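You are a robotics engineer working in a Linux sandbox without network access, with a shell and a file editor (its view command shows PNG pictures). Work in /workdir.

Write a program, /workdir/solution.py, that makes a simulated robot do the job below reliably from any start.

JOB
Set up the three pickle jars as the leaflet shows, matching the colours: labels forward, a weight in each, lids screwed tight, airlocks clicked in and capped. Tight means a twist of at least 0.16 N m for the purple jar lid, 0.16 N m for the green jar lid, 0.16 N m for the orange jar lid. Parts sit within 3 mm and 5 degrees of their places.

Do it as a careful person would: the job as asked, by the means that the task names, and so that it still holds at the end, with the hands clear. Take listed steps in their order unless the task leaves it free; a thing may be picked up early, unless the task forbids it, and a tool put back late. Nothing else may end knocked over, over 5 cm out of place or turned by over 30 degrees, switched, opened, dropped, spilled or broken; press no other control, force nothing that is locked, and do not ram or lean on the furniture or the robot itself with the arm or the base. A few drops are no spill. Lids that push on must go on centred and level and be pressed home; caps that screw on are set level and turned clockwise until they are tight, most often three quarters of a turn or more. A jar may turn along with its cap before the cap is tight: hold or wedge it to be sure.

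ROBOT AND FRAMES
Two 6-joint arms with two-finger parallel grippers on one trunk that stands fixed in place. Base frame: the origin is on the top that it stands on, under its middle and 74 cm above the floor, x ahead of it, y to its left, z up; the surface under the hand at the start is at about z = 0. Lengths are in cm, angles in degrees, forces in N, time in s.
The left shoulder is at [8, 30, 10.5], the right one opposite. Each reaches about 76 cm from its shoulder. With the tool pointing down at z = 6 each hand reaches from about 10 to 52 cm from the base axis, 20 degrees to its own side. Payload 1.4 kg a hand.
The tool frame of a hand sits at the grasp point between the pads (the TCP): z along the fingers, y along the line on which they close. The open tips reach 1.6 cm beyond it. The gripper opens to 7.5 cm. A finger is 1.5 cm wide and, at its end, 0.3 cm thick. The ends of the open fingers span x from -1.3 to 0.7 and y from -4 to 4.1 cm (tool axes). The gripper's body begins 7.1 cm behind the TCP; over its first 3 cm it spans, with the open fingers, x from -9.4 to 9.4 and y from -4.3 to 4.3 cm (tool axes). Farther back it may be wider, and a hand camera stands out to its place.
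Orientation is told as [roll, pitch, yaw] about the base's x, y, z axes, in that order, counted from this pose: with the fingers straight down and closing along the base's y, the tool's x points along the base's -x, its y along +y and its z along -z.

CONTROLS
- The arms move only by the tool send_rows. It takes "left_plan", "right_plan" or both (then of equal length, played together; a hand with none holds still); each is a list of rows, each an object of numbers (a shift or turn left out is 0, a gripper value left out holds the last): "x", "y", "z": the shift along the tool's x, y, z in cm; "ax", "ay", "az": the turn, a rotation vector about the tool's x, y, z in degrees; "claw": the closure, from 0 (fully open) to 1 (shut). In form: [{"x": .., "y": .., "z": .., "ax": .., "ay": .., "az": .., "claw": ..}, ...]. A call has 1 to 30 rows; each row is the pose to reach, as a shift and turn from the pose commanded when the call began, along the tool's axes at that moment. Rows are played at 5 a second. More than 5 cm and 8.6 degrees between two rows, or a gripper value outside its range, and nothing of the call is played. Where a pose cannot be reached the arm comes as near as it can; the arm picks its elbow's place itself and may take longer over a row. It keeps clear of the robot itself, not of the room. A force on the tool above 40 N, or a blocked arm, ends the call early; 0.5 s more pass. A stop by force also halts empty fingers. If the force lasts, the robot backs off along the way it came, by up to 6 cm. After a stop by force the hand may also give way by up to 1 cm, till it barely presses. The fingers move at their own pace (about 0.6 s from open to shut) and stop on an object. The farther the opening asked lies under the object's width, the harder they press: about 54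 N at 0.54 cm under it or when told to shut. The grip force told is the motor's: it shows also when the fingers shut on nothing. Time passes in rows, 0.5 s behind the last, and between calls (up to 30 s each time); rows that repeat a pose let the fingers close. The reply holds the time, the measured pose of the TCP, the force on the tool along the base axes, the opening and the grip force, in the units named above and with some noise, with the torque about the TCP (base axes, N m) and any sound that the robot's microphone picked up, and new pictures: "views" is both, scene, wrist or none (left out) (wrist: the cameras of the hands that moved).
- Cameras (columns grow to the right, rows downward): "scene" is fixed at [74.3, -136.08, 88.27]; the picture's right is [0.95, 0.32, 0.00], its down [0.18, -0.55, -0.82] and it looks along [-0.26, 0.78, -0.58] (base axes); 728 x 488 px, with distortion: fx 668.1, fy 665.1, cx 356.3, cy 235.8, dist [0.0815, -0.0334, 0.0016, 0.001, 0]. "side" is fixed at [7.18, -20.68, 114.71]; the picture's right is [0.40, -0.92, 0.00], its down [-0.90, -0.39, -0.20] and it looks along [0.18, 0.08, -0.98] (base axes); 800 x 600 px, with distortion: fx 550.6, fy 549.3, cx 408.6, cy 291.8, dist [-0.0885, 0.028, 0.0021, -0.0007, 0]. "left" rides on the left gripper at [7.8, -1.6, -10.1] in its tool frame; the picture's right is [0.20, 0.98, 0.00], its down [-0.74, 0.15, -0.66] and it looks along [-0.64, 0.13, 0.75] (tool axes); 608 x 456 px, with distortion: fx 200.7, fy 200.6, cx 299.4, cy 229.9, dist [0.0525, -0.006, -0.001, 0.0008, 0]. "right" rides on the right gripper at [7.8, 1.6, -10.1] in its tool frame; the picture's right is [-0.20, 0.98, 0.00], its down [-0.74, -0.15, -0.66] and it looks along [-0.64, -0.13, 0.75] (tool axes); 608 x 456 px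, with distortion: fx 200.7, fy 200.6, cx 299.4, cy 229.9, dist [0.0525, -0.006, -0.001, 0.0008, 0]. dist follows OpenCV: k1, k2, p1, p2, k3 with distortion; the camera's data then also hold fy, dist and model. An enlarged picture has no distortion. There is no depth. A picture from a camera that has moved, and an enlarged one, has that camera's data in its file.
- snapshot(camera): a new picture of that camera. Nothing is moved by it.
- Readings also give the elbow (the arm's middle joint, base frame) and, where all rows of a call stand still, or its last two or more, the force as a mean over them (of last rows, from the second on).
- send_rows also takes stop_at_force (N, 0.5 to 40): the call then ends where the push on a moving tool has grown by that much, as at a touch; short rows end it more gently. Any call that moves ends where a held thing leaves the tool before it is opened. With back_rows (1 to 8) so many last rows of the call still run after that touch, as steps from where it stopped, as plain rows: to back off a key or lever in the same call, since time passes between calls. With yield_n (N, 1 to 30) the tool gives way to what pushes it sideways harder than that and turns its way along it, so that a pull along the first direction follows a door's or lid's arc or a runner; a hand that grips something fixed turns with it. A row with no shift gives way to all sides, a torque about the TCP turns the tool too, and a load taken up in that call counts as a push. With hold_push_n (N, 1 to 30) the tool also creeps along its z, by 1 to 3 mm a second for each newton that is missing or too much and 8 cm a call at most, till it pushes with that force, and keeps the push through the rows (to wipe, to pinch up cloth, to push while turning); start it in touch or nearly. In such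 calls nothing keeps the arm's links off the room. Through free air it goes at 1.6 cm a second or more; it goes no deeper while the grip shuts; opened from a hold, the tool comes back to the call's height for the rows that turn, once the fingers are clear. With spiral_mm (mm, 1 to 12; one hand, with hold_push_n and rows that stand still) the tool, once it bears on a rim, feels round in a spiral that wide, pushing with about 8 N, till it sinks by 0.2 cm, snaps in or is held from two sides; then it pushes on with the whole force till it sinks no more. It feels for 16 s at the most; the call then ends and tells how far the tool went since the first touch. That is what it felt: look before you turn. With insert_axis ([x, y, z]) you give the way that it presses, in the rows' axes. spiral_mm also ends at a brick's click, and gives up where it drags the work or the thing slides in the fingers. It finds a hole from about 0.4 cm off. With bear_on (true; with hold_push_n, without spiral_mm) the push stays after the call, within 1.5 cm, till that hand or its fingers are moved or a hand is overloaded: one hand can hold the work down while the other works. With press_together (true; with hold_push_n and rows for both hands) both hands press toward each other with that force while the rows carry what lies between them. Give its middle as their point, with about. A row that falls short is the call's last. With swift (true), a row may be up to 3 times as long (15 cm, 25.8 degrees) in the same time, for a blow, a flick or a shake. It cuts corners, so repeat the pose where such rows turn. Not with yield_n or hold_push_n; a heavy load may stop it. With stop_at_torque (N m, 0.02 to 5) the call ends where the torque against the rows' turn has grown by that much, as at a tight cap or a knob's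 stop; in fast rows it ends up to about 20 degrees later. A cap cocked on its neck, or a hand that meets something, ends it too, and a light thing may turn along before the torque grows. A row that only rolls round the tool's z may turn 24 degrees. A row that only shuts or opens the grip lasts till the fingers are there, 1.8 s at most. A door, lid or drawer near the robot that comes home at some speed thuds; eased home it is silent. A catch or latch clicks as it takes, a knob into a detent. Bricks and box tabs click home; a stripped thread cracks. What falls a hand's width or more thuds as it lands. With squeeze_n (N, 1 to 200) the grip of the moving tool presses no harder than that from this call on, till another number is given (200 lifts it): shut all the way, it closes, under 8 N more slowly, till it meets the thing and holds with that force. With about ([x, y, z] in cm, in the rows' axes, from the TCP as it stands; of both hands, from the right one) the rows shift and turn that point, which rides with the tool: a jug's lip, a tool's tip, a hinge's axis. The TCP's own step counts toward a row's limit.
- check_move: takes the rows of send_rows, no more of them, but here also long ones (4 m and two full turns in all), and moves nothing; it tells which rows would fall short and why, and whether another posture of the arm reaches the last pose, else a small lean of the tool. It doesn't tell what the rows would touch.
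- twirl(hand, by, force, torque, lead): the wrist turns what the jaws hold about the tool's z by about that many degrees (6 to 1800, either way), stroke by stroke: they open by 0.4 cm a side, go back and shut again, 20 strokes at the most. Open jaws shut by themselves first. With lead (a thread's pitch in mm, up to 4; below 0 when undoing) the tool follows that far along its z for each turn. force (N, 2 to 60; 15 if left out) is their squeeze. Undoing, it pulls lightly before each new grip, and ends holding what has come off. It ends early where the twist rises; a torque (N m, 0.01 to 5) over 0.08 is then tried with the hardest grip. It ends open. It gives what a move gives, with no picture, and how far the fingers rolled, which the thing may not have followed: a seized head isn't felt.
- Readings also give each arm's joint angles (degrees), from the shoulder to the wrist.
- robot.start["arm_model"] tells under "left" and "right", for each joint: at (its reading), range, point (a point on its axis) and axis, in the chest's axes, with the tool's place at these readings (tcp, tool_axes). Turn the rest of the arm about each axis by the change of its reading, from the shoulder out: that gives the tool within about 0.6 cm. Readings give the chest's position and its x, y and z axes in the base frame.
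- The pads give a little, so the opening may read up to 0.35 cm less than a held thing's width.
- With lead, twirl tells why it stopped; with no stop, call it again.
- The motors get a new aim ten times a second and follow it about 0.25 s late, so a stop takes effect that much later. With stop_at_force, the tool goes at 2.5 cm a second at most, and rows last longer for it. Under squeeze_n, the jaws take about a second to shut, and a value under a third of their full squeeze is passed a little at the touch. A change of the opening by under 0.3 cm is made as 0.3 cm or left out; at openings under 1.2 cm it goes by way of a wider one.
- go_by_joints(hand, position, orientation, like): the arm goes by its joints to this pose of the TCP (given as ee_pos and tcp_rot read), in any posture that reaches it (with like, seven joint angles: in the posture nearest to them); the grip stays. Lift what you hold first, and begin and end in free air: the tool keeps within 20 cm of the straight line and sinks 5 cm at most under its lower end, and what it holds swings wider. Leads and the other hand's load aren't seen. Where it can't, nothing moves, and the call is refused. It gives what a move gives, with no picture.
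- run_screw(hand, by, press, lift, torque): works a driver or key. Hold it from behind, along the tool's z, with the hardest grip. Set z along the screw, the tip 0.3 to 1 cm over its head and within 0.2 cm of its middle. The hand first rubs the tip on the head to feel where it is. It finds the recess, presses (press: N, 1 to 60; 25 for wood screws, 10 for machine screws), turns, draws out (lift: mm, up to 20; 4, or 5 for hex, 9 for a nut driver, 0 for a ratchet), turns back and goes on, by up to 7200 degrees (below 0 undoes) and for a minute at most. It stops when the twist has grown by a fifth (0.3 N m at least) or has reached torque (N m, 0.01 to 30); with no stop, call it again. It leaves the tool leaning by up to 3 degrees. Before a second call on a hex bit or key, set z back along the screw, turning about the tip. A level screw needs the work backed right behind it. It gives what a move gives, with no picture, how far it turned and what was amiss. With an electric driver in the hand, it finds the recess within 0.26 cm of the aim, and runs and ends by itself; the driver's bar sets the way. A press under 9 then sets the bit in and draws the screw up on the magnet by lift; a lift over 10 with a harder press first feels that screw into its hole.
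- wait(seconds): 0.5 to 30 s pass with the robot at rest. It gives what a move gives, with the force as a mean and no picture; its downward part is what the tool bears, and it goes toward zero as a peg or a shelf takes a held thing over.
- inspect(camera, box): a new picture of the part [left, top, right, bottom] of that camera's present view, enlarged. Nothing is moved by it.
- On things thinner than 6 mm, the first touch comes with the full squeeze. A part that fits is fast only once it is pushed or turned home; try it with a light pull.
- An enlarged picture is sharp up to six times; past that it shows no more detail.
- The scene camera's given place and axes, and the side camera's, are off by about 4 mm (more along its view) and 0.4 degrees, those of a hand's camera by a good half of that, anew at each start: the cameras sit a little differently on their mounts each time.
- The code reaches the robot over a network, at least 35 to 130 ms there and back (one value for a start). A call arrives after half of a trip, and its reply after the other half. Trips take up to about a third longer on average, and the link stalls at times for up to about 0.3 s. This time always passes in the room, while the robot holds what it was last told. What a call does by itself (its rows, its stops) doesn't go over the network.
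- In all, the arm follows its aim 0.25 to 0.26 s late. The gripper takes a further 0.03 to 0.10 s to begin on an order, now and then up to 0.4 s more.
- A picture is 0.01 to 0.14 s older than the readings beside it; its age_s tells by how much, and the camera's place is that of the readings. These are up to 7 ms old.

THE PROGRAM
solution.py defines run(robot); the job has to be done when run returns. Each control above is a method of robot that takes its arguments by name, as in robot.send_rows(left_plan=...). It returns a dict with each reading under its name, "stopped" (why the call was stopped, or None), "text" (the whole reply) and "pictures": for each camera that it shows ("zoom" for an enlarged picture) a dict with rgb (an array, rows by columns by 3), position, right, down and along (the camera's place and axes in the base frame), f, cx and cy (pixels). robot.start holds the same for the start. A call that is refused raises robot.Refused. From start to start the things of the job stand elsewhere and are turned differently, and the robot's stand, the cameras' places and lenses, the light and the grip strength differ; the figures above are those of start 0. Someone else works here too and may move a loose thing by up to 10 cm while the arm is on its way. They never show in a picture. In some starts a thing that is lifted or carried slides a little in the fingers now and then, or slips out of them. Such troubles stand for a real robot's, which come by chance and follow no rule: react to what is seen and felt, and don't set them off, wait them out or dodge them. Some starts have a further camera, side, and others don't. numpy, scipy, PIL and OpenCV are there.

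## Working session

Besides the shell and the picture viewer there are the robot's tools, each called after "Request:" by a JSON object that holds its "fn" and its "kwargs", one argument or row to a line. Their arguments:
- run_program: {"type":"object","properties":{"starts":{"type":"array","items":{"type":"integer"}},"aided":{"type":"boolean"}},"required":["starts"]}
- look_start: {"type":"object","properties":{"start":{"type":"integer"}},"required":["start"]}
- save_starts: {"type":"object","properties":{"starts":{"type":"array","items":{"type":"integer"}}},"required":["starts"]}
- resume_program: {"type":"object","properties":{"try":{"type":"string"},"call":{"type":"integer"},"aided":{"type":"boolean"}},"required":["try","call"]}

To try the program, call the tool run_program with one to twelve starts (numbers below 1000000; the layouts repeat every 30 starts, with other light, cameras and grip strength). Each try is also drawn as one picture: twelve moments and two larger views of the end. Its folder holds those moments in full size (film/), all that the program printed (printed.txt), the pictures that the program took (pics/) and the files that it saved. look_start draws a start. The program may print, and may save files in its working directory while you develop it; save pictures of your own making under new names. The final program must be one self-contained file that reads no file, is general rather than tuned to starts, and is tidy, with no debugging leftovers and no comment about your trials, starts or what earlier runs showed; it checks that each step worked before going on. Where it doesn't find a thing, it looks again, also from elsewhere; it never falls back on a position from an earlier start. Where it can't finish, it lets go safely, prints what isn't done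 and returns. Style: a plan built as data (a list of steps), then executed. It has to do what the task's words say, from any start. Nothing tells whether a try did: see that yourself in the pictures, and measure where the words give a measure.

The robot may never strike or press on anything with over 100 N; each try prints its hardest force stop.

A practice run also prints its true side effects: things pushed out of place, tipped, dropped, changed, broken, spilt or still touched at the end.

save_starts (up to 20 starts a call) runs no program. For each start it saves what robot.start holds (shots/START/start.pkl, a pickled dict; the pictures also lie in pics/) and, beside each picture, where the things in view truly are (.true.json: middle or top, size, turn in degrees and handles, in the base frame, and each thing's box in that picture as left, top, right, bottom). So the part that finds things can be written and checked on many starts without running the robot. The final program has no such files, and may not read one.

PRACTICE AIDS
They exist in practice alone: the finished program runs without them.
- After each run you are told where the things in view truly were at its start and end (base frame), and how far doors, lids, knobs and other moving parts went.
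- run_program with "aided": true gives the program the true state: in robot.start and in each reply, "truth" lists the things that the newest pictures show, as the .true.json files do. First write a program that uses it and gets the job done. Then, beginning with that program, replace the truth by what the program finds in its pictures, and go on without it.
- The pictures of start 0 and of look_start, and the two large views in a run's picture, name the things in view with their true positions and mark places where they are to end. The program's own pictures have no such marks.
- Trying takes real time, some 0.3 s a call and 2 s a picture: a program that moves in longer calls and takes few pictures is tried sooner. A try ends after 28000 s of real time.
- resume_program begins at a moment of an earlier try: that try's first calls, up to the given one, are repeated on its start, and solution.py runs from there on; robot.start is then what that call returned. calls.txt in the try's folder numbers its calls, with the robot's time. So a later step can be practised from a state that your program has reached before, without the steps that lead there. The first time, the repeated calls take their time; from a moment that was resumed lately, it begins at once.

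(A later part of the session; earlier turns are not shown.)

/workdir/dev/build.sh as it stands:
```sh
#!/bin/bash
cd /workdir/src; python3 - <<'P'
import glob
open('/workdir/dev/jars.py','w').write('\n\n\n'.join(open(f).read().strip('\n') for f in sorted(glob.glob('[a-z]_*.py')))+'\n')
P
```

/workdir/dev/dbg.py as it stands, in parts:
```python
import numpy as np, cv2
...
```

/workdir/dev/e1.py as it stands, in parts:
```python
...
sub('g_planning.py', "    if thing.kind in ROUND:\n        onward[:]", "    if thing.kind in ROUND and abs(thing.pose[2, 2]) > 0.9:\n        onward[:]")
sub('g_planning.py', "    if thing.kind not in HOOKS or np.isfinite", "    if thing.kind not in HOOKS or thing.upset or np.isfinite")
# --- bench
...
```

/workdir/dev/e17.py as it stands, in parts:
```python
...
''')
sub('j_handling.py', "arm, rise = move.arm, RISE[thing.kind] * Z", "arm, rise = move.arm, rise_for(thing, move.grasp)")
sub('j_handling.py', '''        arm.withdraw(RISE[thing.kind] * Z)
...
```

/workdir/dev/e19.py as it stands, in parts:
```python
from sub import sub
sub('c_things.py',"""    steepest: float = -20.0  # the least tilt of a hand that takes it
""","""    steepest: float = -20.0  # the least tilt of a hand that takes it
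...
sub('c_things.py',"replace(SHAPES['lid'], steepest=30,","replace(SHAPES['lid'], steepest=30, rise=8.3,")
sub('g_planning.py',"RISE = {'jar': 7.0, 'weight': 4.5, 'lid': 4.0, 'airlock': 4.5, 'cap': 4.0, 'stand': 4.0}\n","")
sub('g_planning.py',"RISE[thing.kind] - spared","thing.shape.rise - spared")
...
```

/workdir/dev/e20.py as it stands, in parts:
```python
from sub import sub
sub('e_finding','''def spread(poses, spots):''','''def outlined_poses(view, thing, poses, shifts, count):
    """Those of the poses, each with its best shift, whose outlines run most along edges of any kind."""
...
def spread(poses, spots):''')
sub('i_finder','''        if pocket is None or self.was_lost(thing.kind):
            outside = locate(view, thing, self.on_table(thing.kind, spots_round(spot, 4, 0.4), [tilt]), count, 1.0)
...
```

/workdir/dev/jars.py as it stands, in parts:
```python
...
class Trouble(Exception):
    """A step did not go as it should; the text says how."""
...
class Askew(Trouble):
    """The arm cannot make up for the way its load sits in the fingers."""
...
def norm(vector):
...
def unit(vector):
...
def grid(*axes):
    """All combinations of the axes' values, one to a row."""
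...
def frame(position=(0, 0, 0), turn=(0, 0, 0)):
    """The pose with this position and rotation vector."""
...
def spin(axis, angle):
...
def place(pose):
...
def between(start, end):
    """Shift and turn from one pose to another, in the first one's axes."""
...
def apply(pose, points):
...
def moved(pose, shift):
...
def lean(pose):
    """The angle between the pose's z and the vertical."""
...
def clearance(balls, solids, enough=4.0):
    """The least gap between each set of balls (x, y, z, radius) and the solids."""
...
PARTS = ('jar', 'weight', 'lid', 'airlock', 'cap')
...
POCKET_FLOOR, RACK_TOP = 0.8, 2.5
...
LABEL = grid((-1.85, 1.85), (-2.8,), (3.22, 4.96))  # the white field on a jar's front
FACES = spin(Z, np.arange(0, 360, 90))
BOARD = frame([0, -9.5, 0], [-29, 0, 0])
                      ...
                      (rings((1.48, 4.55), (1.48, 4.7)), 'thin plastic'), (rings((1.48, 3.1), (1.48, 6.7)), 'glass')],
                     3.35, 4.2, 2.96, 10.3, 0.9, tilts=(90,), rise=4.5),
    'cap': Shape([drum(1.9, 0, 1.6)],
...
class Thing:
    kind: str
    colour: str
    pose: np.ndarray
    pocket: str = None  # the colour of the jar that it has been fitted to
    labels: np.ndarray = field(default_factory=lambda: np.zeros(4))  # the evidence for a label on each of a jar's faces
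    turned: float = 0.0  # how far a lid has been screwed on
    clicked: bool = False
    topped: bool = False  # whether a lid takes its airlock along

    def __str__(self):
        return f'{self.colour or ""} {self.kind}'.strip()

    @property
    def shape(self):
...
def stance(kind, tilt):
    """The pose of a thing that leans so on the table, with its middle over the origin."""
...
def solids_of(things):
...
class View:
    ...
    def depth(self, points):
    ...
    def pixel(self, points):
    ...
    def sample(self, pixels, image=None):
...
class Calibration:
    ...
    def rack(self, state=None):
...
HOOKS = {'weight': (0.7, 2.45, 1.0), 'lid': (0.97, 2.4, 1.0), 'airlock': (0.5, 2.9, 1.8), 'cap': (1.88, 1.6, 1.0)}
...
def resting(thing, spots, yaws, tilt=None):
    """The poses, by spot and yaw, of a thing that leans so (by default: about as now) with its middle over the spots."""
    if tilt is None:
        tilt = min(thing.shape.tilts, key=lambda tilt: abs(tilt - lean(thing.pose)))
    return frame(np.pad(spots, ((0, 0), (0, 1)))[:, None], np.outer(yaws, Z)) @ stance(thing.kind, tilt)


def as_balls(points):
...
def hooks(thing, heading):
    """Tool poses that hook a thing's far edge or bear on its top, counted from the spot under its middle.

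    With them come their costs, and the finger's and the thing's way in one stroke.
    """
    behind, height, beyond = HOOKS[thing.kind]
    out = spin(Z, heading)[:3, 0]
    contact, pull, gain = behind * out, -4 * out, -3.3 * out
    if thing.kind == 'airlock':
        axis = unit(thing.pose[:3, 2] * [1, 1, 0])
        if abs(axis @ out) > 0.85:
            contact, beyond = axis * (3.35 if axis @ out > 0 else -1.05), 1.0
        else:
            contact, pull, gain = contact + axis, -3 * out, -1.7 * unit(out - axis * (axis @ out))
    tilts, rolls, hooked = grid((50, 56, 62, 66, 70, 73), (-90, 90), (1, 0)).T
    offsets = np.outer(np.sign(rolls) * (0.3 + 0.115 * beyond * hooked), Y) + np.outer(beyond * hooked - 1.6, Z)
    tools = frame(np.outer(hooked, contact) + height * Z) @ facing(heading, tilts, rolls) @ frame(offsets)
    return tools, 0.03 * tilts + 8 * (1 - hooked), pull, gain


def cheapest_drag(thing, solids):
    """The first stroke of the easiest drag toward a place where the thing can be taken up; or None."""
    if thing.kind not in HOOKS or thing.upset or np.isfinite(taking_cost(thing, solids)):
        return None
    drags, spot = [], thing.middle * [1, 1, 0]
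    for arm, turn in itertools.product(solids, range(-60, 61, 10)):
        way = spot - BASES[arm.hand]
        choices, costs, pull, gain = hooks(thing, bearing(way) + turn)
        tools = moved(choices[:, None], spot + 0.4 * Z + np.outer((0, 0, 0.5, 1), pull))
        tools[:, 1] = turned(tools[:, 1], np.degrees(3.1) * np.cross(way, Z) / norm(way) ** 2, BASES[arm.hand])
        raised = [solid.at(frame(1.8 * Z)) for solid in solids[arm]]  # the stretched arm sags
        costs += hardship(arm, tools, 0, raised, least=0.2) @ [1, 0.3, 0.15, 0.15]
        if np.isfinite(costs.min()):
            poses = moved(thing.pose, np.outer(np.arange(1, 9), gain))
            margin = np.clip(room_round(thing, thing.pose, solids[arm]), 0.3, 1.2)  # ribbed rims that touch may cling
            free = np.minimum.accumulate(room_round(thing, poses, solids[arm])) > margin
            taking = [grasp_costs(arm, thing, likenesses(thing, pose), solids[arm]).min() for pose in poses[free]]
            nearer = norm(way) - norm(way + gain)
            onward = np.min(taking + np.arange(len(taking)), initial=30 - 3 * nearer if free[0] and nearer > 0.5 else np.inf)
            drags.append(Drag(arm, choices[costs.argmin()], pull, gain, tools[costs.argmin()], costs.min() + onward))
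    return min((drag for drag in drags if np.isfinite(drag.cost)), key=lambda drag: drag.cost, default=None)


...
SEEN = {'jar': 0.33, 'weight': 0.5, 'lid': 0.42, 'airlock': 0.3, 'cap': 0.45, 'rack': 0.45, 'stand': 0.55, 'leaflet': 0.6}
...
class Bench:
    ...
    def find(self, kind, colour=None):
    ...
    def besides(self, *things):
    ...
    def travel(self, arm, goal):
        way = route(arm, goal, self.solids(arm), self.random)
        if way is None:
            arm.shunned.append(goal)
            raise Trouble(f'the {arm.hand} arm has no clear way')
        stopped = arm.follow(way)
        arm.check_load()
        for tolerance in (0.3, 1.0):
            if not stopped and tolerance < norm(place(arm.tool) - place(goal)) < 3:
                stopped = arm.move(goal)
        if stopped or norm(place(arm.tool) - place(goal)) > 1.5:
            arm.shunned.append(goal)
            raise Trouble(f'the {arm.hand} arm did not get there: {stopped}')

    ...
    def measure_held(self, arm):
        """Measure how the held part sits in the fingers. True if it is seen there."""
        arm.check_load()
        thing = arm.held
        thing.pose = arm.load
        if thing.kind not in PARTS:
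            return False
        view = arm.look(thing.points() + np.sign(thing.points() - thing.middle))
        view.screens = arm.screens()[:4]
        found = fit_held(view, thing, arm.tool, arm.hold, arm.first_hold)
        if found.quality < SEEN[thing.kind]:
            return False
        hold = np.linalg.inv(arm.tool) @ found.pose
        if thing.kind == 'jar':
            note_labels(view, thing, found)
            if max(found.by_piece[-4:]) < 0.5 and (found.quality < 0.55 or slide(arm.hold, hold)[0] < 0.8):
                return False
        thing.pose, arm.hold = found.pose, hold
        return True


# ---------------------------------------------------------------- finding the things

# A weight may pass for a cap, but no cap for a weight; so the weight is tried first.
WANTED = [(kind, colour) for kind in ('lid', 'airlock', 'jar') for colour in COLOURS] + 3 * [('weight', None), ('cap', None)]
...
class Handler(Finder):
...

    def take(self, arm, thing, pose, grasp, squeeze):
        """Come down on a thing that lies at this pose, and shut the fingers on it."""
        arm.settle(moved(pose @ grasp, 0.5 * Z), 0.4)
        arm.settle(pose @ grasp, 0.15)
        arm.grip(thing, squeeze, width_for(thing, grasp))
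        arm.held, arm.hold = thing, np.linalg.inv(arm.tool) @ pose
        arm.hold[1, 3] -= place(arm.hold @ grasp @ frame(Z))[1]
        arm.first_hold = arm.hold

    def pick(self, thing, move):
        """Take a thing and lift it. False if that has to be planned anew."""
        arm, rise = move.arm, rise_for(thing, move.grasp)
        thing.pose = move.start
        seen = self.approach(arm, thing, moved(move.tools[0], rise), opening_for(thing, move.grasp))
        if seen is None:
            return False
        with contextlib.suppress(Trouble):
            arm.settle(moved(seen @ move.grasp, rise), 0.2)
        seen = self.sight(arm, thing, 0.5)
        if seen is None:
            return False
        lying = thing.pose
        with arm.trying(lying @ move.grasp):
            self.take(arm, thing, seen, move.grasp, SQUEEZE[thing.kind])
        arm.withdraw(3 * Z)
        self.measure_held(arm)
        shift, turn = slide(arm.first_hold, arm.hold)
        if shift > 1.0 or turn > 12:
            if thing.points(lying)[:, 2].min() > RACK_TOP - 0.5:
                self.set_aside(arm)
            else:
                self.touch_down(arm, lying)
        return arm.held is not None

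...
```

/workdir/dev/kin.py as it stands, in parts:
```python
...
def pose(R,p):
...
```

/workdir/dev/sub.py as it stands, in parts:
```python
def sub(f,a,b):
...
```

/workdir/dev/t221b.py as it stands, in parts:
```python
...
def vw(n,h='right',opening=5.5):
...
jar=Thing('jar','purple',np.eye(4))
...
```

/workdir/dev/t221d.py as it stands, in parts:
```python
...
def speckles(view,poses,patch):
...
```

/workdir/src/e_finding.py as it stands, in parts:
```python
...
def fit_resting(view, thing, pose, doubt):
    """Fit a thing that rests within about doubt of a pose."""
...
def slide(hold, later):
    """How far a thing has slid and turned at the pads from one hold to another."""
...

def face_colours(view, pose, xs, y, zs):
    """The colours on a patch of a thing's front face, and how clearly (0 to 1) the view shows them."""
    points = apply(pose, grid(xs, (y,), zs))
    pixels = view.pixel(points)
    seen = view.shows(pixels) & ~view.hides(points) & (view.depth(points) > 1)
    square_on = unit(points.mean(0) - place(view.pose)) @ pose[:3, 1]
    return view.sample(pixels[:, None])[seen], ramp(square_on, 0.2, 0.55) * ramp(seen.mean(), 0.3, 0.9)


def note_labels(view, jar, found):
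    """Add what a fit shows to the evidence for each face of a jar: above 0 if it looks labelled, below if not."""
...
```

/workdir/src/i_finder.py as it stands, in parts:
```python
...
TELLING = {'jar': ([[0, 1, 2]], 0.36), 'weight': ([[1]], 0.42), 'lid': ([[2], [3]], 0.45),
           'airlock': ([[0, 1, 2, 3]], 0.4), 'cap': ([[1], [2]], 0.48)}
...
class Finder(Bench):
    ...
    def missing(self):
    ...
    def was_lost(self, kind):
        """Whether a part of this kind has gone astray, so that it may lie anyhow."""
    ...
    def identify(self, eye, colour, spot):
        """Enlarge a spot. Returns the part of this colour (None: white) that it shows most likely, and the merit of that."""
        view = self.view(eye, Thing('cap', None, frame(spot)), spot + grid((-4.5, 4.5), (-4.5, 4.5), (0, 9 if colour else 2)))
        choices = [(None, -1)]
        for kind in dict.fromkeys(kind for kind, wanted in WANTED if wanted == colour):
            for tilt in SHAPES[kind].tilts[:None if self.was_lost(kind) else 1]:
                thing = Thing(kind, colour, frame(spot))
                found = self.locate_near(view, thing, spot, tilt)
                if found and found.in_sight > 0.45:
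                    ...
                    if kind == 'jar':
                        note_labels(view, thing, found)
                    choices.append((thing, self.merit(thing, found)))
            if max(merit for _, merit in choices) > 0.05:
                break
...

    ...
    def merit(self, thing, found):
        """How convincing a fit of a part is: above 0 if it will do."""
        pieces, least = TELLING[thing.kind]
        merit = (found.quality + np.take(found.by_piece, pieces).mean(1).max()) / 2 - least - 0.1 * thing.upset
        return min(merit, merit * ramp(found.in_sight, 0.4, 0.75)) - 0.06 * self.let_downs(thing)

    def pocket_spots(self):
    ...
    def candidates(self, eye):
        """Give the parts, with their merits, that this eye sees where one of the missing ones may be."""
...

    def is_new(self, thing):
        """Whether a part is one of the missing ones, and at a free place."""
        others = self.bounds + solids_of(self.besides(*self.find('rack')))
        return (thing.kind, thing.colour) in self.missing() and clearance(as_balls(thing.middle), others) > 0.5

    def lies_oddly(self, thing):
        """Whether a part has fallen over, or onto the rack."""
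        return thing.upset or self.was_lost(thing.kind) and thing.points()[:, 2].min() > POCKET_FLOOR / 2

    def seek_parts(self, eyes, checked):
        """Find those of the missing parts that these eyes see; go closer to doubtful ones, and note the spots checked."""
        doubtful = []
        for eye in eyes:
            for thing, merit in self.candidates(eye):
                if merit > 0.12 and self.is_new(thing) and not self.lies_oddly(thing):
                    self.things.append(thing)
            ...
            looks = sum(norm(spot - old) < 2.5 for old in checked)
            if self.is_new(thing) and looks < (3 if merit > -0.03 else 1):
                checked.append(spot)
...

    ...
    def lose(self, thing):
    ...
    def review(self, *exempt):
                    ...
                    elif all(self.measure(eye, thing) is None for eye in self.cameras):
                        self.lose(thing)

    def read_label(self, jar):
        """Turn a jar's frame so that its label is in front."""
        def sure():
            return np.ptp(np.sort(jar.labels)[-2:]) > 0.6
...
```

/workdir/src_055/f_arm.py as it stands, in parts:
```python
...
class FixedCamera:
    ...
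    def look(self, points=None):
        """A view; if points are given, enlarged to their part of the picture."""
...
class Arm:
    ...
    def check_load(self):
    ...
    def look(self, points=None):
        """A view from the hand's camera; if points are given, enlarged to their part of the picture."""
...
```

```bash
cd /workdir/dev; cat sub.py; cat t221b.py; cat > e21.py <<'EOF'
from sub import sub
# airlock on its head
sub('c_things', "3.35, 4.2, 2.96, 10.3, 0.9, tilts=(90,), rise=4.5),", "3.35, 4.2, 2.96, 10.3, 0.9, tilts=(90, 180), rise=4.5),")
sub('g_planning', "        tilt = min(thing.shape.tilts, key=lambda tilt: abs(tilt - lean(thing.pose)))\n",
    "        tilt = min(thing.shape.tilts[:None if thing.upset else 1], key=lambda tilt: abs(tilt - lean(thing.pose)))\n")
# dragging what has fallen over
sub('g_planning', """    out = spin(Z, heading)[:3, 0]
    contact, pull, gain""", """    out = spin(Z, heading)[:3, 0]
    if thing.upset:
        points = thing.points()
        height = points[:, 2].max()
        behind = ((points[points[:, 2] > height - 0.3] - thing.middle) @ out).max()
    contact, pull, gain""")
sub('g_planning', "    if thing.kind not in HOOKS or thing.upset or np.isfinite", "    if thing.kind not in HOOKS or np.isfinite")
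# speckles
sub('c_things', "FACES = spin(Z", "PICKLES = grid(np.linspace(-1.9, 1.9, 20), (-2.6,), np.linspace(1.9, 5.8, 20))  # as they show through its front\nFACES = spin(Z")
sub('c_things', "    turned: float = 0.0  #", "    speckles: tuple = ()  # points on a jar's pickles, and the pattern that was last seen on them\n    turned: float = 0.0  #")
sub('e_finding', """def face_colours(""", '''def speckles(view, poses, points):
    """For each pose, the fine pattern of light and dark on a thing's points, as a unit vector."""
    points = apply(poses, points)
    grey, blur = np.log(view.image.sum(-1) + 30), 0.08 * view.focal[0] / view.depth(points).mean()
    values = view.sample(view.pixel(points), cv2.GaussianBlur(grey, (0, 0), blur) - cv2.GaussianBlur(grey, (0, 0), 5 * blur))
    return unit(values - values.mean(1, keepdims=True))


def note_speckles(view, jar, pose):
    """Keep the pattern of the pickles behind that face of a jar which is nearest to the eye."""
    points = min(apply(FACES, PICKLES), key=lambda face: norm(apply(pose, face).mean(0) - place(view.pose)))
    jar.speckles = points, speckles(view, pose[None], points)[0]


def hold_by_speckles(view, jar, tool, first_hold):
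    """How a jar sits in the fingers, as told by the pattern of its pickles; or None."""
    points, pattern = jar.speckles
    best = np.zeros(6)
    for step, shifts, asides, turns in ((0.2, 12, 0, 8), (0.08, 3, 2, 3), (0.03, 3, 1, 3)):
        along, aside, turn = (step * np.arange(-count, count + 1) for count in (shifts, asides, turns))
        slides = best + grid(along, aside, along, (0,), 20 * turn, (0,))
        holds = frame(Z) @ frame(slides[:, :3], slides[:, 3:]) @ frame(-Z) @ first_hold
        matches = speckles(view, tool @ holds, points) @ pattern
        best = slides[matches.argmax()]
    return holds[matches.argmax()] if matches.max() > 0.5 else None


def face_colours(''')
sub('h_bench', """            note_labels(view, thing, found)
        if not thing.pocket:""", """            note_labels(view, thing, found)
            note_speckles(view, thing, found.pose)
        if not thing.pocket:""")
sub('h_bench', """        if found.quality < SEEN[thing.kind]:
            return False
        hold = np.linalg.inv(arm.tool) @ found.pose
        if thing.kind == 'jar':
            note_labels(view, thing, found)
            if max(found.by_piece[-4:]) < 0.5 and (found.quality < 0.55 or slide(arm.hold, hold)[0] < 0.8):
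                return False
        thing.pose, arm.hold = found.pose, hold
        return True
""", """        hold = np.linalg.inv(arm.tool) @ found.pose
        sure = found.quality > SEEN[thing.kind]
        if thing.kind == 'jar' and sure:
            note_labels(view, thing, found)
        if thing.kind == 'jar' and not (sure and max(found.by_piece[-4:]) > 0.5):  # its bare outline tells little
            sure = found.quality > 0.55 and slide(arm.hold, hold)[0] > 0.8
            followed = hold_by_speckles(view, thing, arm.tool, arm.first_hold)
            if followed is not None:
                hold, sure = followed, True
        if sure:
            thing.pose, arm.hold = arm.tool @ hold, hold
""")
sub('h_bench', '''"""Measure how the held part sits in the fingers. True if it is seen there."""''', '''"""Measure how the held part sits in the fingers."""''')
sub('h_bench', """        if thing.kind not in PARTS:
            return False
        view = arm.look(""", """        if thing.kind not in PARTS:
            return
        view = arm.look(""")
sub('k_job', """        arm.check_load()
        if arm.held.kind == 'airlock' and not self.is_over""", """        arm.check_load()
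        if arm.held.kind == 'jar':  # on the rim it may have given way in the fingers
            self.measure_held(arm)
            caught *= lean(arm.load) < 10
        if arm.held.kind == 'airlock' and not self.is_over""")
sub('k_job', """            self.measure_held(arm)
        if thing.labels.argmax():""", """            self.measure_held(arm)
            if thing.kind != 'jar' and slide(arm.first_hold, arm.hold)[0] > 1.3:
                raise Askew(f'the {thing} has slid too far in the fingers')
        if thing.labels.argmax():""")
# lost parts
sub('i_finder', """        pieces, least = TELLING[thing.kind]
""", """        pieces, least = TELLING[thing.kind]
        if thing.kind == 'cap' and 60 < lean(thing.pose) < 150:  # on its side, its top may be in the shade
            pieces = [[0]]
""")
sub('i_finder', '''    def is_new(self, thing):
        """Whether a part is one of the missing ones, and at a free place."""
        others = self.bounds + solids_of(self.besides(*self.find('rack')))
        return (thing.kind, thing.colour) in self.missing() and clearance(as_balls(thing.middle), others) > 0.5

    def lies_oddly(self, thing):
        """Whether a part has fallen over, or onto the rack."""
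        return thing.upset or self.was_lost(thing.kind) and thing.points()[:, 2].min() > POCKET_FLOOR / 2
''', '''    def may_be_new(self, thing):
        """Whether a part has the colour of a missing one, and is at a free place."""
        others = self.bounds + solids_of(self.besides(*self.find('rack')))
        return any(colour == thing.colour for _, colour in self.missing()) and clearance(as_balls(thing.middle), others) > 0.5

    def is_new(self, thing):
        return (thing.kind, thing.colour) in self.missing() and self.may_be_new(thing)
''')
sub('i_finder', """        doubtful = []
        for eye in eyes:
            for thing, merit in self.candidates(eye):
                if merit > 0.12 and self.is_new(thing) and not self.lies_oddly(thing):""",
"""        doubtful = [(old, -0.05) for old in self.lost[-1:]]
        for eye in eyes:
            for thing, merit in self.candidates(eye):
                if merit > 0.12 and self.is_new(thing) and not self.was_lost(thing.kind):""")
sub('i_finder', "            if self.is_new(thing) and looks <", "            if (self.may_be_new if self.lost else self.is_new)(thing) and looks <")
sub('j_handling', """            self.lose(thing)
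        change = between(""", """            self.lose(thing)
        if thing.kind in ('lid', 'cap') and self.was_lost(thing.kind) and not thing.upset and self.shows_cavity(arm, thing, seen):
            thing.pose = moved(stance(thing.kind, 180), place(thing.pose))
            raise Trouble(f'the {thing} lies on its head')
        change = between(""")
sub('j_handling', '''    def take(self, arm''', '''    def shows_cavity(self, arm, thing, seen):
        """Whether a lid or cap that seems to stand at this pose has its open side up."""
        view = self.view(arm, thing, thing.points() + np.sign(thing.points() - thing.middle))
        return fit_resting(view, thing, moved(stance(thing.kind, 180), place(seen)), 0.3).by_piece[-1] > 0.45

    def take(self, arm''')
EOF
python e21.py && bash build.sh; grep -n "measure_held" ../src/*; cat ../src/f_arm.py
```

```text
def sub(f,a,b):
    f='/workdir/src/'+f.removesuffix('.py')+'.py' if '/' not in f else f
    s=open(f).read(); assert s.count(a)==1,(f,a,s.count(a)); open(f,'w').write(s.replace(a,b))
from recal import *
import dbg,sys
run='055_start221'
C,bal=pickle.load(open('/tmp/cal221.pkl','rb'))
def vw(n,h='right',opening=5.5):
    p=pic(run,n); reading=camera_pose(p)@np.linalg.inv(C.mounts[h]); tool=C.tool(h,reading)
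    v=View(p,C.camera(h,reading),bal[h])
    hand = (*finger_points(opening), grid((-9.8, 0.5), (-4.4, 4.4), (-7.2, -9.3)), rings((3, -9), (3, -19)) - 4.4 * X)
    v.screens=[apply(tool,p) for p in hand]
    return v,tool
jar=Thing('jar','purple',np.eye(4))
v,tool=vw('295_zoom',opening=7.5)
print('tool',place(tool),180-lean(tool))
f=locate(v,jar,spread(stances('jar'),spots_round(place(tool)+2*tool[:3,2],4,0.4)),4,1.0); print(f.quality,f.by_piece,place(f.pose),bearing(f.pose[:3,0]))
ims=[dbg.draw(v,jar,f.pose,k=1)]
rest=f.pose
v,tool=vw('301_zoom')
hold=np.linalg.inv(tool)@moved(rest,3*Z); hold[1,3]-=place(hold@frame(4.8*Z))[1]
print('hold',place(hold@frame(4.8*Z)), place(tool))
first=hold
for n in '301_zoom 304_zoom 310_zoom 315_zoom 325_zoom 339_zoom 384_zoom 448_zoom'.split():
    v,tool=vw(n)
    f=fit_held(v,jar,tool,hold,first)
    h=np.linalg.inv(tool)@f.pose
    print(n,'q %.2f vis %.2f'%(f.quality,f.in_sight),np.round(f.by_piece,2),'slide',np.round(slide(first,h),2),'pads in jar',place(np.linalg.inv(h)@frame(Z)),'foot',place(f.pose),'lean %.1f'%lean(f.pose),f.pose[:3,2], 'sd',np.sqrt(np.diag(f.covariance)))
    im=dbg.draw(v,jar,tool@first,k=1,col=(255,0,0)); ims.append(dbg.draw(v,jar,f.pose,im,k=1))
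print(place(C.rack()@frame([10,0,.8])))
Image.fromarray(dbg.tile(ims[:6],3)).save('/tmp/m1.png')
../src/h_bench.py:198:    def measure_held(self, arm):
../src/j_handling.py:102:        self.measure_held(arm)
../src/j_handling.py:124:        self.measure_held(arm)
../src/j_handling.py:185:                self.measure_held(arm)
../src/k_job.py:89:            self.measure_held(arm)
../src/k_job.py:108:            self.measure_held(arm)
../src/k_job.py:122:            self.measure_held(arm)
# ---------------------------------------------------------------- driving an arm

GENTLE = 9.0  # the force at which a careful move stops
LIGHT = 6.0  # a squeeze under which the pads give way before a jar tips


def rows_to(start, aims):
    return [dict(zip(('x', 'y', 'z', 'ax', 'ay', 'az'), map(float, row))) for row in between(start, np.array(aims))]


def read_pose(reply, hand):
    pose = frame(reply[f'{hand}_ee_pos'])
    pose[:3, :3] = Rotation.from_euler('xyz', reply[f'{hand}_tcp_rot'], degrees=True).as_matrix()
    return pose @ FINGERS_DOWN


def white_balance(rgb):
    """Channel gains that make the picture's pale parts neutral."""
    pixels = rgb[::3, ::3].reshape(-1, 3) + 1.0
    pixels = pixels[(pixels.max(1) > 60) & (pixels.max(1) < 235)]
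    gains = np.ones(3)
    for spread in (0.3, 0.15, 0.08):
        even = pixels * gains
        pale = even[np.ptp(even, axis=1) < spread * even.max(1)]
        if len(pale) > 100:
            gains /= np.median(pale / pale.mean(1, keepdims=True), 0)
    return gains


def zoom_box(view, points, margin=8):
    """The part of a picture, with the picture's proportions, that holds these points."""
    pixels = np.clip(view.pixel(points), 0, view.size)
    share = np.clip(((np.ptp(pixels, axis=0) + 2 * margin) / view.size).max(), 0.17, 1)
    corner = np.clip((pixels.min(0) + pixels.max(0) - share * view.size) / 2, 0, (1 - share) * view.size)
    return [int(value) for value in (*corner, *(corner + share * view.size))]


class FixedCamera:
    def __init__(self, robot, name):
        self.robot, self.name = robot, name
        self.picture = robot.start['pictures'][name]
        self.balance = white_balance(self.picture['rgb'])
        self.pose = camera_pose(self.picture)

    def look(self, points=None):
        """A view; if points are given, enlarged to their part of the picture."""
        if points is None:
            picture = self.robot.snapshot(camera=self.name)['pictures'][self.name]
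        else:
            box = zoom_box(View(self.picture, self.pose, self.balance), points)
            picture = self.robot.inspect(camera=self.name, box=box)['pictures']['zoom']
        return View(picture, self.pose, self.balance)


class Arm:
    """One arm. Its methods take and give true tool poses; its reading is what the motors tell."""

    def __init__(self, robot, hand, calibration):
        self.robot, self.hand, self.calibration = robot, hand, calibration
        self.take(robot.start)
        self.picture = robot.start['pictures'][hand]
        self.balance = white_balance(self.picture['rgb'])
        calibration.mounts[hand] = np.linalg.inv(self.reading) @ camera_pose(self.picture)
        self.held = None
        self.hold = self.first_hold = None  # the held thing's pose in the tool frame: now, and when it was gripped
        self.narrowest = 0.0  # the least opening at which the fingers may still hold what they gripped
        self.calibrated = False
        self.snaps = 0  # how many have been heard
        self.shunned = []  # tool poses from which something has gone wrong

    def take(self, reply):
        self.reading = read_pose(reply, self.hand)
        self.opening = reply[f'{self.hand}_grip_width']
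        self.force = np.array(reply[f'{self.hand}_contact_force'])
        self.gripping = reply[f'{self.hand}_finger_force'] > 3

    @property
    def tool(self):
        return self.calibration.tool(self.hand, self.reading)

    @property
    def joints(self):
        return backward(self.hand, self.reading)

    @property
    def camera(self):
        return self.calibration.camera(self.hand, self.reading)

    @property
    def load(self):
        """The pose of the held thing."""
        return self.tool @ self.hold

    @contextlib.contextmanager
    def trying(self, tool):
        """Shun a tool pose from now on, if what is done there ends in trouble."""
        try:
            yield
        except Trouble:
            self.shunned.append(tool)
            raise

    def pushing(self, force):
        """Options that keep a push straight down through a call."""
        return {'hold_push_n': force, 'insert_axis': (-self.reading[2, :3]).tolist()}

    def send(self, rows, **options):
        """Play rows. Returns why they were stopped, or None."""
        reply = self.robot.send_rows(**{f'{self.hand}_plan': rows}, **options)
        self.take(reply)
        self.snaps += 'snap' in reply['text'].partition('heard:')[2].partition('\n')[0]
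        return reply['stopped'] or ('a pose is out of reach' if 'out of reach' in reply['text'] else None)

    def follow(self, tools, **options):
        """Go through these poses. Returns why the arm stopped short, or None."""
        joints = self.calibration.joints(self.hand, tools, JOINT_LOW[2] + 3)
        aims = forward(self.hand, np.clip(joints, 1.5 - JOINT_HIGH, JOINT_HIGH - 1.5))
        stopped = None
        while len(aims) and not stopped:
            aims = np.concatenate([line(*pair, 4, 8) for pair in zip([self.reading, *aims], aims)])
            stopped = self.send(rows_to(self.reading, aims[:30]), **options)
            aims = aims[30:]
        return stopped

    def move(self, tool, step=1.0, **options):
        return self.follow(line(self.tool, tool, step), **options)

    def settle(self, tool, tolerance):
        """Go gently to a pose close by, and correct until the readings agree with it."""
        stops = 0
        for _ in range(7):
            way, off = between(self.tool, tool), place(tool) - place(self.tool)
            if stops == 3 or norm(off[:2]) < tolerance and abs(off[2]) < max(tolerance, 0.15) and norm(way[3:]) < 1:
                break
            share = max(0.5, 1 - 0.12 / max(norm(off), 0.01))
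            stops += bool(self.move(self.tool @ frame(share * way[:3], way[3:]), 0.5, stop_at_force=GENTLE))
            self.check_load()
        if norm(place(tool) - place(self.tool)) > tolerance + 0.3:
            raise Trouble(f'the {self.hand} hand is held back')

    def press(self, force):
        self.send([{}] * 6, **self.pushing(force))

    def bear_down(self, most):
        """Press straight down, ever harder, until there is a snap or the force is most; then ease off."""
        start, joints, snaps = self.reading, self.joints, self.snaps
        aim = start
        for force in np.arange(4, 1.8 * most, 2.5):
            aim, before = strained(self.hand, joints, -force * Z), aim
            if self.send(rows_to(before, [aim] * 3)):
                return
            if self.snaps > snaps or self.force[2] > most:
                break
        self.send(rows_to(aim, line(aim, start, 0.3, 1.0)[-30:]))

    def withdraw(self, way):
        """Move off by a shift, also after a push that has left the arm strained."""
        goal = moved(self.tool, way)
        if not self.move(goal) and norm(place(self.tool) - place(goal)) > 0.4:
            self.move(goal)

    def set_opening(self, width):
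        if abs(self.opening - width) > 0.15:
            rows = [{'claw': float(np.clip(1 - width / FULLY_OPEN, 0, 1))}] * 2
            self.send(rows, **({'squeeze_n': 40} if width < self.opening else {}))

    def squeeze(self, force):
        self.send([{'claw': 1.0}] * 3, squeeze_n=force)

    def release(self, width):
        """Open from a slack grip, so that a tipped jar settles softly: a jolt would shift the weight in it."""
        self.squeeze(1)
        self.set_opening(width)

    def grip(self, thing, squeeze, width=None):
        """Shut the fingers, and check that they stop at the thing's width."""
        self.send([{'claw': 1.0}] * 5, squeeze_n=squeeze)
        if abs(self.opening + 0.1 - (width or thing.shape.grip_width)) > 0.4:
            raise Trouble(f'the fingers did not close on the {thing}')
        self.narrowest = 0.6 * min(self.opening, thing.shape.grip_width)

    @property
    def has_lost_load(self):
        return self.held is not None and self.opening < self.narrowest

    def check_load(self):
        if self.has_lost_load:
            raise Slipped(f'the {self.held} has slipped out of the fingers')

    def look(self, points=None):
        """A view from the hand's camera; if points are given, enlarged to their part of the picture."""
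        if points is None:
            picture = self.robot.snapshot(camera=self.hand)['pictures'][self.hand]
        else:
            whole = View(self.picture, self.camera, self.balance)
            picture = self.robot.inspect(camera=self.hand, box=zoom_box(whole, points))['pictures']['zoom']
        self.reading = camera_pose(picture) @ np.linalg.inv(self.calibration.mounts[self.hand])
        return View(picture, self.camera, self.balance)

    def screens(self):
        """Convex point sets that make up the arm."""
        upper, fore, wrist, _ = links(self.hand, backward(self.hand, self.tool))
        hand = (*finger_points(self.opening), grid((-9.8, 0.5), (-4.4, 4.4), (-7.2, -9.3)), rings((3, -9), (3, -19)) - 4.4 * X)
        return [apply(self.tool, points) for points in hand] + [
            apply(wrist, grid((-9, 3), (-3, 3), (-2, 10))), apply(fore, rings((3.5, -3), (3.5, FOREARM + 3))),
            apply(upper, rings((4, -3), (4, UPPER_ARM + 3))), BASES[self.hand] + rings((5, -10.5), (5, 3))]
```

```bash
cd /workdir/dev; cat > e22.py <<'EOF'
from sub import sub
sub('k_job', """            self.measure_held(arm)
            caught *= lean(arm.load) < 10
""", """            self.measure_held(arm)
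            if lean(arm.load) > 10:
                return False
""")
sub('i_finder', "        doubtful = [(old, -0.05) for old in self.lost[-1:]]\n",
 "        doubtful = [(replace(old, pose=frame(old.middle * [1, 1, 0])), -0.05) for old in self.lost[-1:]]\n")
EOF
python e22.py && bash build.sh
cat > t221e.py <<'EOF'
exec(open('t221b.py').read().split("for n in '301")[0])
import time
v0,t0=vw('295_zoom',opening=7.5); note_speckles(v0,jar,rest)
for n in '301_zoom 304_zoom 310_zoom 315_zoom 325_zoom 339_zoom 384_zoom 421_zoom 438_zoom 448_zoom'.split():
    v,tool=vw(n); t=time.time(); h=hold_by_speckles(v,jar,tool,first)
    print(n,None if h is None else (np.round(between(frame(Z), h @ np.linalg.inv(first) @ frame(Z)),2),place(tool@h),'lean %.1f'%lean(tool@h)),'%.1fs'%(time.time()-t))
EOF
python t221e.py; cat picl.py; python picl.py 055_start218 130 420 | head -80
```

```text
tool [23.9   4.31 12.74] 39.79603016189881
0.6538265195242285 [np.float64(0.43115834397593966), np.float64(0.758482658639882), np.float64(0.8217625950027742), np.float64(0.0), np.float64(0.0), np.float64(0.0), np.float64(0.08601626486662751)] [24.41  4.75  0.02] 59.020121691594454
hold [-0.23 -0.    1.  ] [23.66  4.26  8.45]
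301_zoom (array([ 0.12, -0.08, -0.67, -0.  , -1.2 , -0.  ]), array([23.93,  4.55,  3.47]), 'lean 1.2') 0.7s
304_zoom (array([ 0.15, -0.08, -0.7 , -0.  , -0.6 , -0.  ]), array([54.33, -1.32,  4.63]), 'lean 1.2') 0.4s
310_zoom (array([ 0.15, -0.08, -0.7 , -0.  , -0.6 , -0.  ]), array([54.46, -1.47,  3.57]), 'lean 2.5') 0.4s
315_zoom (array([ 0.15, -0.08, -0.7 , -0.  , -0.6 , -0.  ]), array([54.33, -1.56,  3.72]), 'lean 1.8') 0.4s
325_zoom (array([ 0.12, -0.08, -0.67, -0.  , -0.6 , -0.  ]), array([54.08, -1.65,  3.97]), 'lean 1.5') 0.5s
339_zoom (array([ 0.12, -0.08, -0.59, -0.  ,  1.  ,  0.  ]), array([54.09, -1.8 ,  3.96]), 'lean 0.2') 0.4s
384_zoom (array([ 0.09, -0.08, -0.5 , -0.  ,  2.2 , -0.  ]), array([53.59, -1.76,  3.97]), 'lean 1.2') 0.4s
421_zoom (array([ 0.09, -0.08, -0.5 , -0.  ,  2.2 , -0.  ]), array([53.81, -1.94,  4.09]), 'lean 1.0') 0.4s
438_zoom (array([ 0.09, -0.08, -0.5 , -0.  ,  2.2 , -0.  ]), array([53.8 , -1.49,  3.93]), 'lean 1.2') 0.4s
448_zoom (array([ 0.12, -0.08, -0.56, -0.  ,  2.2 , -0.  ]), array([54.52, -1.86,  3.54]), 'lean 0.4') 0.5s
"""List the pictures of a plain run with the tool pose that they imply."""
import sys,glob,json,os,numpy as np
run=sys.argv[1]; a,b=int(sys.argv[2]),int(sys.argv[3])
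calls=[l.split() for l in open(f'/workdir/runs/{run}/calls.txt')]
shots=[c for c in calls if c[3] in('snapshot','inspect')]
fs=sorted(glob.glob(f'/workdir/runs/{run}/pics/*.json'),key=lambda f:(int(os.path.basename(f).split('_')[0]),f))
fs=[f for f in fs if not os.path.basename(f).startswith('000')]
print(len(shots),len(fs))
for c,f in zip(shots,fs):
    if a<=int(c[0])<=b:
        j=json.load(open(f)); p=np.array(j['position']); al=np.array(j['along'])
        print(c[0],c[1],os.path.basename(f)[:-5],p.round(1),al.round(2),'f %.0f'%j['f'])
617 617
131 183.5 152_zoom [37.7 14.6  7.8] [0.9  0.37 0.24] f 494
134 187.5 155_zoom [46.1  6.4  7.7] [0.6  0.77 0.23] f 481
136 191.4 157_zoom [35.5 19.2  7.9] [0.96 0.13 0.23] f 511
142 216.7 164_left [19.9  3.  24.2] [ 0.59 -0.74 -0.33] f 201
145 219.9 168_left [30.8  4.9 20.6] [ 0.15 -0.93 -0.34] f 201
147 222.3 170_left [39.8 10.2 14. ] [-0.29 -0.94 -0.16] f 201
150 226.5 173_left [26.5 -1.4 13.8] [ 0.35 -0.92 -0.18] f 201
152 228.9 175_left [23.   1.6 20.1] [ 0.59 -0.64 -0.49] f 201
154 231.2 178_left [21.7 -3.6 13.9] [ 0.58 -0.79 -0.2 ] f 201
157 235.0 181_left [ 13.1 -11.4  20.6] [ 0.93 -0.08 -0.35] f 201
159 237.5 183_left [21.1 -6.3 18.3] [ 0.72 -0.48 -0.5 ] f 201
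162 244.6 187_zoom [45.8 21.8 18.5] [ 0.9   0.05 -0.43] f 404
163 245.4 188_zoom [45.8 21.8 18.5] [ 0.9   0.05 -0.43] f 472
169 254.3 194_zoom [45.4 22.  14.1] [ 0.9   0.03 -0.44] f 404
172 260.6 198_zoom [26.4 24.2 14.3] [ 0.14 -0.9  -0.42] f 402
179 270.3 205_zoom [26.6 24.  18.5] [ 0.14 -0.9  -0.41] f 395
180 271.2 206_side [  4.2 -22.2 111.8] [ 0.27  0.09 -0.96] f 561
181 272.0 207_scene [ 41.   68.6 116.3] [-0.13 -0.56 -0.82] f 668
182 272.4 208_zoom [  4.2 -22.2 111.8] [ 0.27  0.09 -0.96] f 3248
183 273.0 209_zoom [ 41.   68.6 116.3] [-0.13 -0.56 -0.82] f 3910
186 282.2 212_zoom [11.2  4.6 14. ] [ 0.85  0.5  -0.17] f 472
189 291.6 216_zoom [28.9 31.7 14.2] [ 0.02 -0.99 -0.16] f 501
193 305.5 221_zoom [17.4 10.6 19.4] [ 0.84  0.17 -0.51] f 429
196 308.0 224_zoom [17.6 10.7 19.4] [ 0.84  0.18 -0.51] f 500
201 316.0 229_zoom [17.6 10.8 15.1] [ 0.84  0.19 -0.51] f 401
203 321.7 232_zoom [26.2 23.3 15.7] [ 0.16 -0.85 -0.5 ] f 401
209 330.7 238_zoom [26.3 23.3 19.8] [ 0.15 -0.86 -0.49] f 423
210 331.6 239_side [  4.2 -22.2 111.8] [ 0.27  0.09 -0.96] f 561
211 332.4 240_scene [ 41.   68.6 116.3] [-0.13 -0.56 -0.82] f 668
212 332.8 241_zoom [  4.2 -22.2 111.8] [ 0.27  0.09 -0.96] f 3243
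213 333.1 242_zoom [ 41.   68.6 116.3] [-0.13 -0.56 -0.82] f 3910
216 341.9 245_zoom [ 7.5  9.7 10.8] [ 0.96  0.27 -0.01] f 481
219 347.2 248_zoom [17.  11.2 18.5] [ 0.88  0.21 -0.42] f 392
221 349.0 250_zoom [16.4 11.3 18.5] [ 0.88  0.18 -0.44] f 469
227 357.8 257_zoom [15.9 11.7 14.2] [ 0.88  0.16 -0.44] f 399
230 363.2 260_zoom [20.8 -6.6 15.8] [ 0.89  0.15 -0.43] f 401
231 364.6 261_left [20.8 -6.6 15.8] [ 0.89  0.15 -0.43] f 201
234 366.6 264_zoom [20.9 -6.6 14.7] [ 0.89  0.16 -0.43] f 399
235 367.9 265_left [20.9 -6.6 14.7] [ 0.89  0.16 -0.43] f 201
237 368.9 267_zoom [20.8 -6.6 14.7] [ 0.89  0.16 -0.43] f 401
250 383.4 281_zoom [20.9 -6.7 19.3] [ 0.9   0.15 -0.42] f 464
251 384.1 282_side [  4.2 -22.2 111.8] [ 0.27  0.09 -0.96] f 561
252 384.8 283_scene [ 41.   68.6 116.3] [-0.13 -0.56 -0.82] f 668
253 385.1 284_zoom [  4.2 -22.2 111.8] [ 0.27  0.09 -0.96] f 3281
254 385.9 285_zoom [ 41.   68.6 116.3] [-0.13 -0.56 -0.82] f 3890
259 398.2 290_zoom [38.  -4.8 19.5] [ 0.32 -0.82 -0.47] f 437
260 399.1 291_zoom [38.  -4.8 19.5] [ 0.32 -0.82 -0.47] f 511
266 408.2 298_zoom [38.  -4.7 15.5] [ 0.33 -0.82 -0.47] f 418
269 414.0 301_zoom [ 20.6 -13.   17.2] [ 0.89 -0.11 -0.45] f 402
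270 415.2 302_right [ 20.6 -13.   17.2] [ 0.89 -0.11 -0.45] f 201
272 416.6 304_zoom [ 20.7 -12.9  15.7] [ 0.89 -0.11 -0.44] f 402
273 418.0 305_right [ 20.7 -12.9  15.7] [ 0.89 -0.11 -0.44] f 201
274 418.1 306_zoom [ 20.7 -12.9  15.7] [ 0.89 -0.11 -0.44] f 402
282 430.8 315_zoom [ 20.8 -12.6  20. ] [ 0.89 -0.12 -0.44] f 494
283 431.5 316_side [  4.2 -22.2 111.8] [ 0.27  0.09 -0.96] f 561
284 432.3 317_scene [ 41.   68.6 116.3] [-0.13 -0.56 -0.82] f 668
285 432.4 318_zoom [  4.2 -22.2 111.8] [ 0.27  0.09 -0.96] f 3242
286 432.6 319_zoom [ 41.   68.6 116.3] [-0.13 -0.56 -0.82] f 3898
287 433.1 320_zoom [  4.2 -22.2 111.8] [ 0.27  0.09 -0.96] f 3262
288 433.5 321_zoom [ 41.   68.6 116.3] [-0.13 -0.56 -0.82] f 3898
289 434.3 322_zoom [  4.2 -22.2 111.8] [ 0.27  0.09 -0.96] f 3278
290 435.0 323_zoom [ 41.   68.6 116.3] [-0.13 -0.56 -0.82] f 3890
293 443.2 326_zoom [ 21.3 -30.8  11.2] [-0.07  1.   -0.  ] f 494
296 453.6 329_zoom [  1.6 -10.6  17.6] [ 0.95  0.07 -0.29] f 501
301 475.4 335_zoom [16.6  0.6 19.4] [ 0.26 -0.82 -0.5 ] f 418
303 477.1 337_zoom [16.3  0.4 19.5] [ 0.27 -0.82 -0.5 ] f 492
309 485.9 343_zoom [16.   0.2 15.6] [ 0.28 -0.81 -0.51] f 400
311 489.2 345_zoom [16.2  6.9 15.6] [-0.29 -0.81 -0.51] f 416
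318 499.4 353_zoom [16.4  6.8 19.6] [-0.3  -0.81 -0.5 ] f 435
319 500.3 354_side [  4.2 -22.2 111.8] [ 0.27  0.09 -0.96] f 561
320 500.7 355_scene [ 41.   68.6 116.3] [-0.13 -0.56 -0.82] f 668
324 513.5 359_zoom [19.9 -9.7 19.8] [-0.67  0.56 -0.49] f 412
326 515.1 361_zoom [20.2 -9.2 19.9] [-0.68  0.55 -0.48] f 495
331 523.2 366_zoom [20.1 -9.3 15.9] [-0.67  0.56 -0.49] f 392
334 532.7 370_zoom [ 20.8 -23.3  17.1] [ 0.88 -0.13 -0.46] f 402
335 533.9 371_right [ 20.8 -23.3  17.1] [ 0.88 -0.13 -0.46] f 201
338 536.1 374_zoom [ 21.1 -23.2  16.3] [ 0.87 -0.13 -0.48] f 409
339 537.3 375_right [ 21.1 -23.2  16.3] [ 0.87 -0.13 -0.48] f 201
341 538.3 377_zoom [ 21.  -23.4  16.2] [ 0.87 -0.13 -0.48] f 407
```

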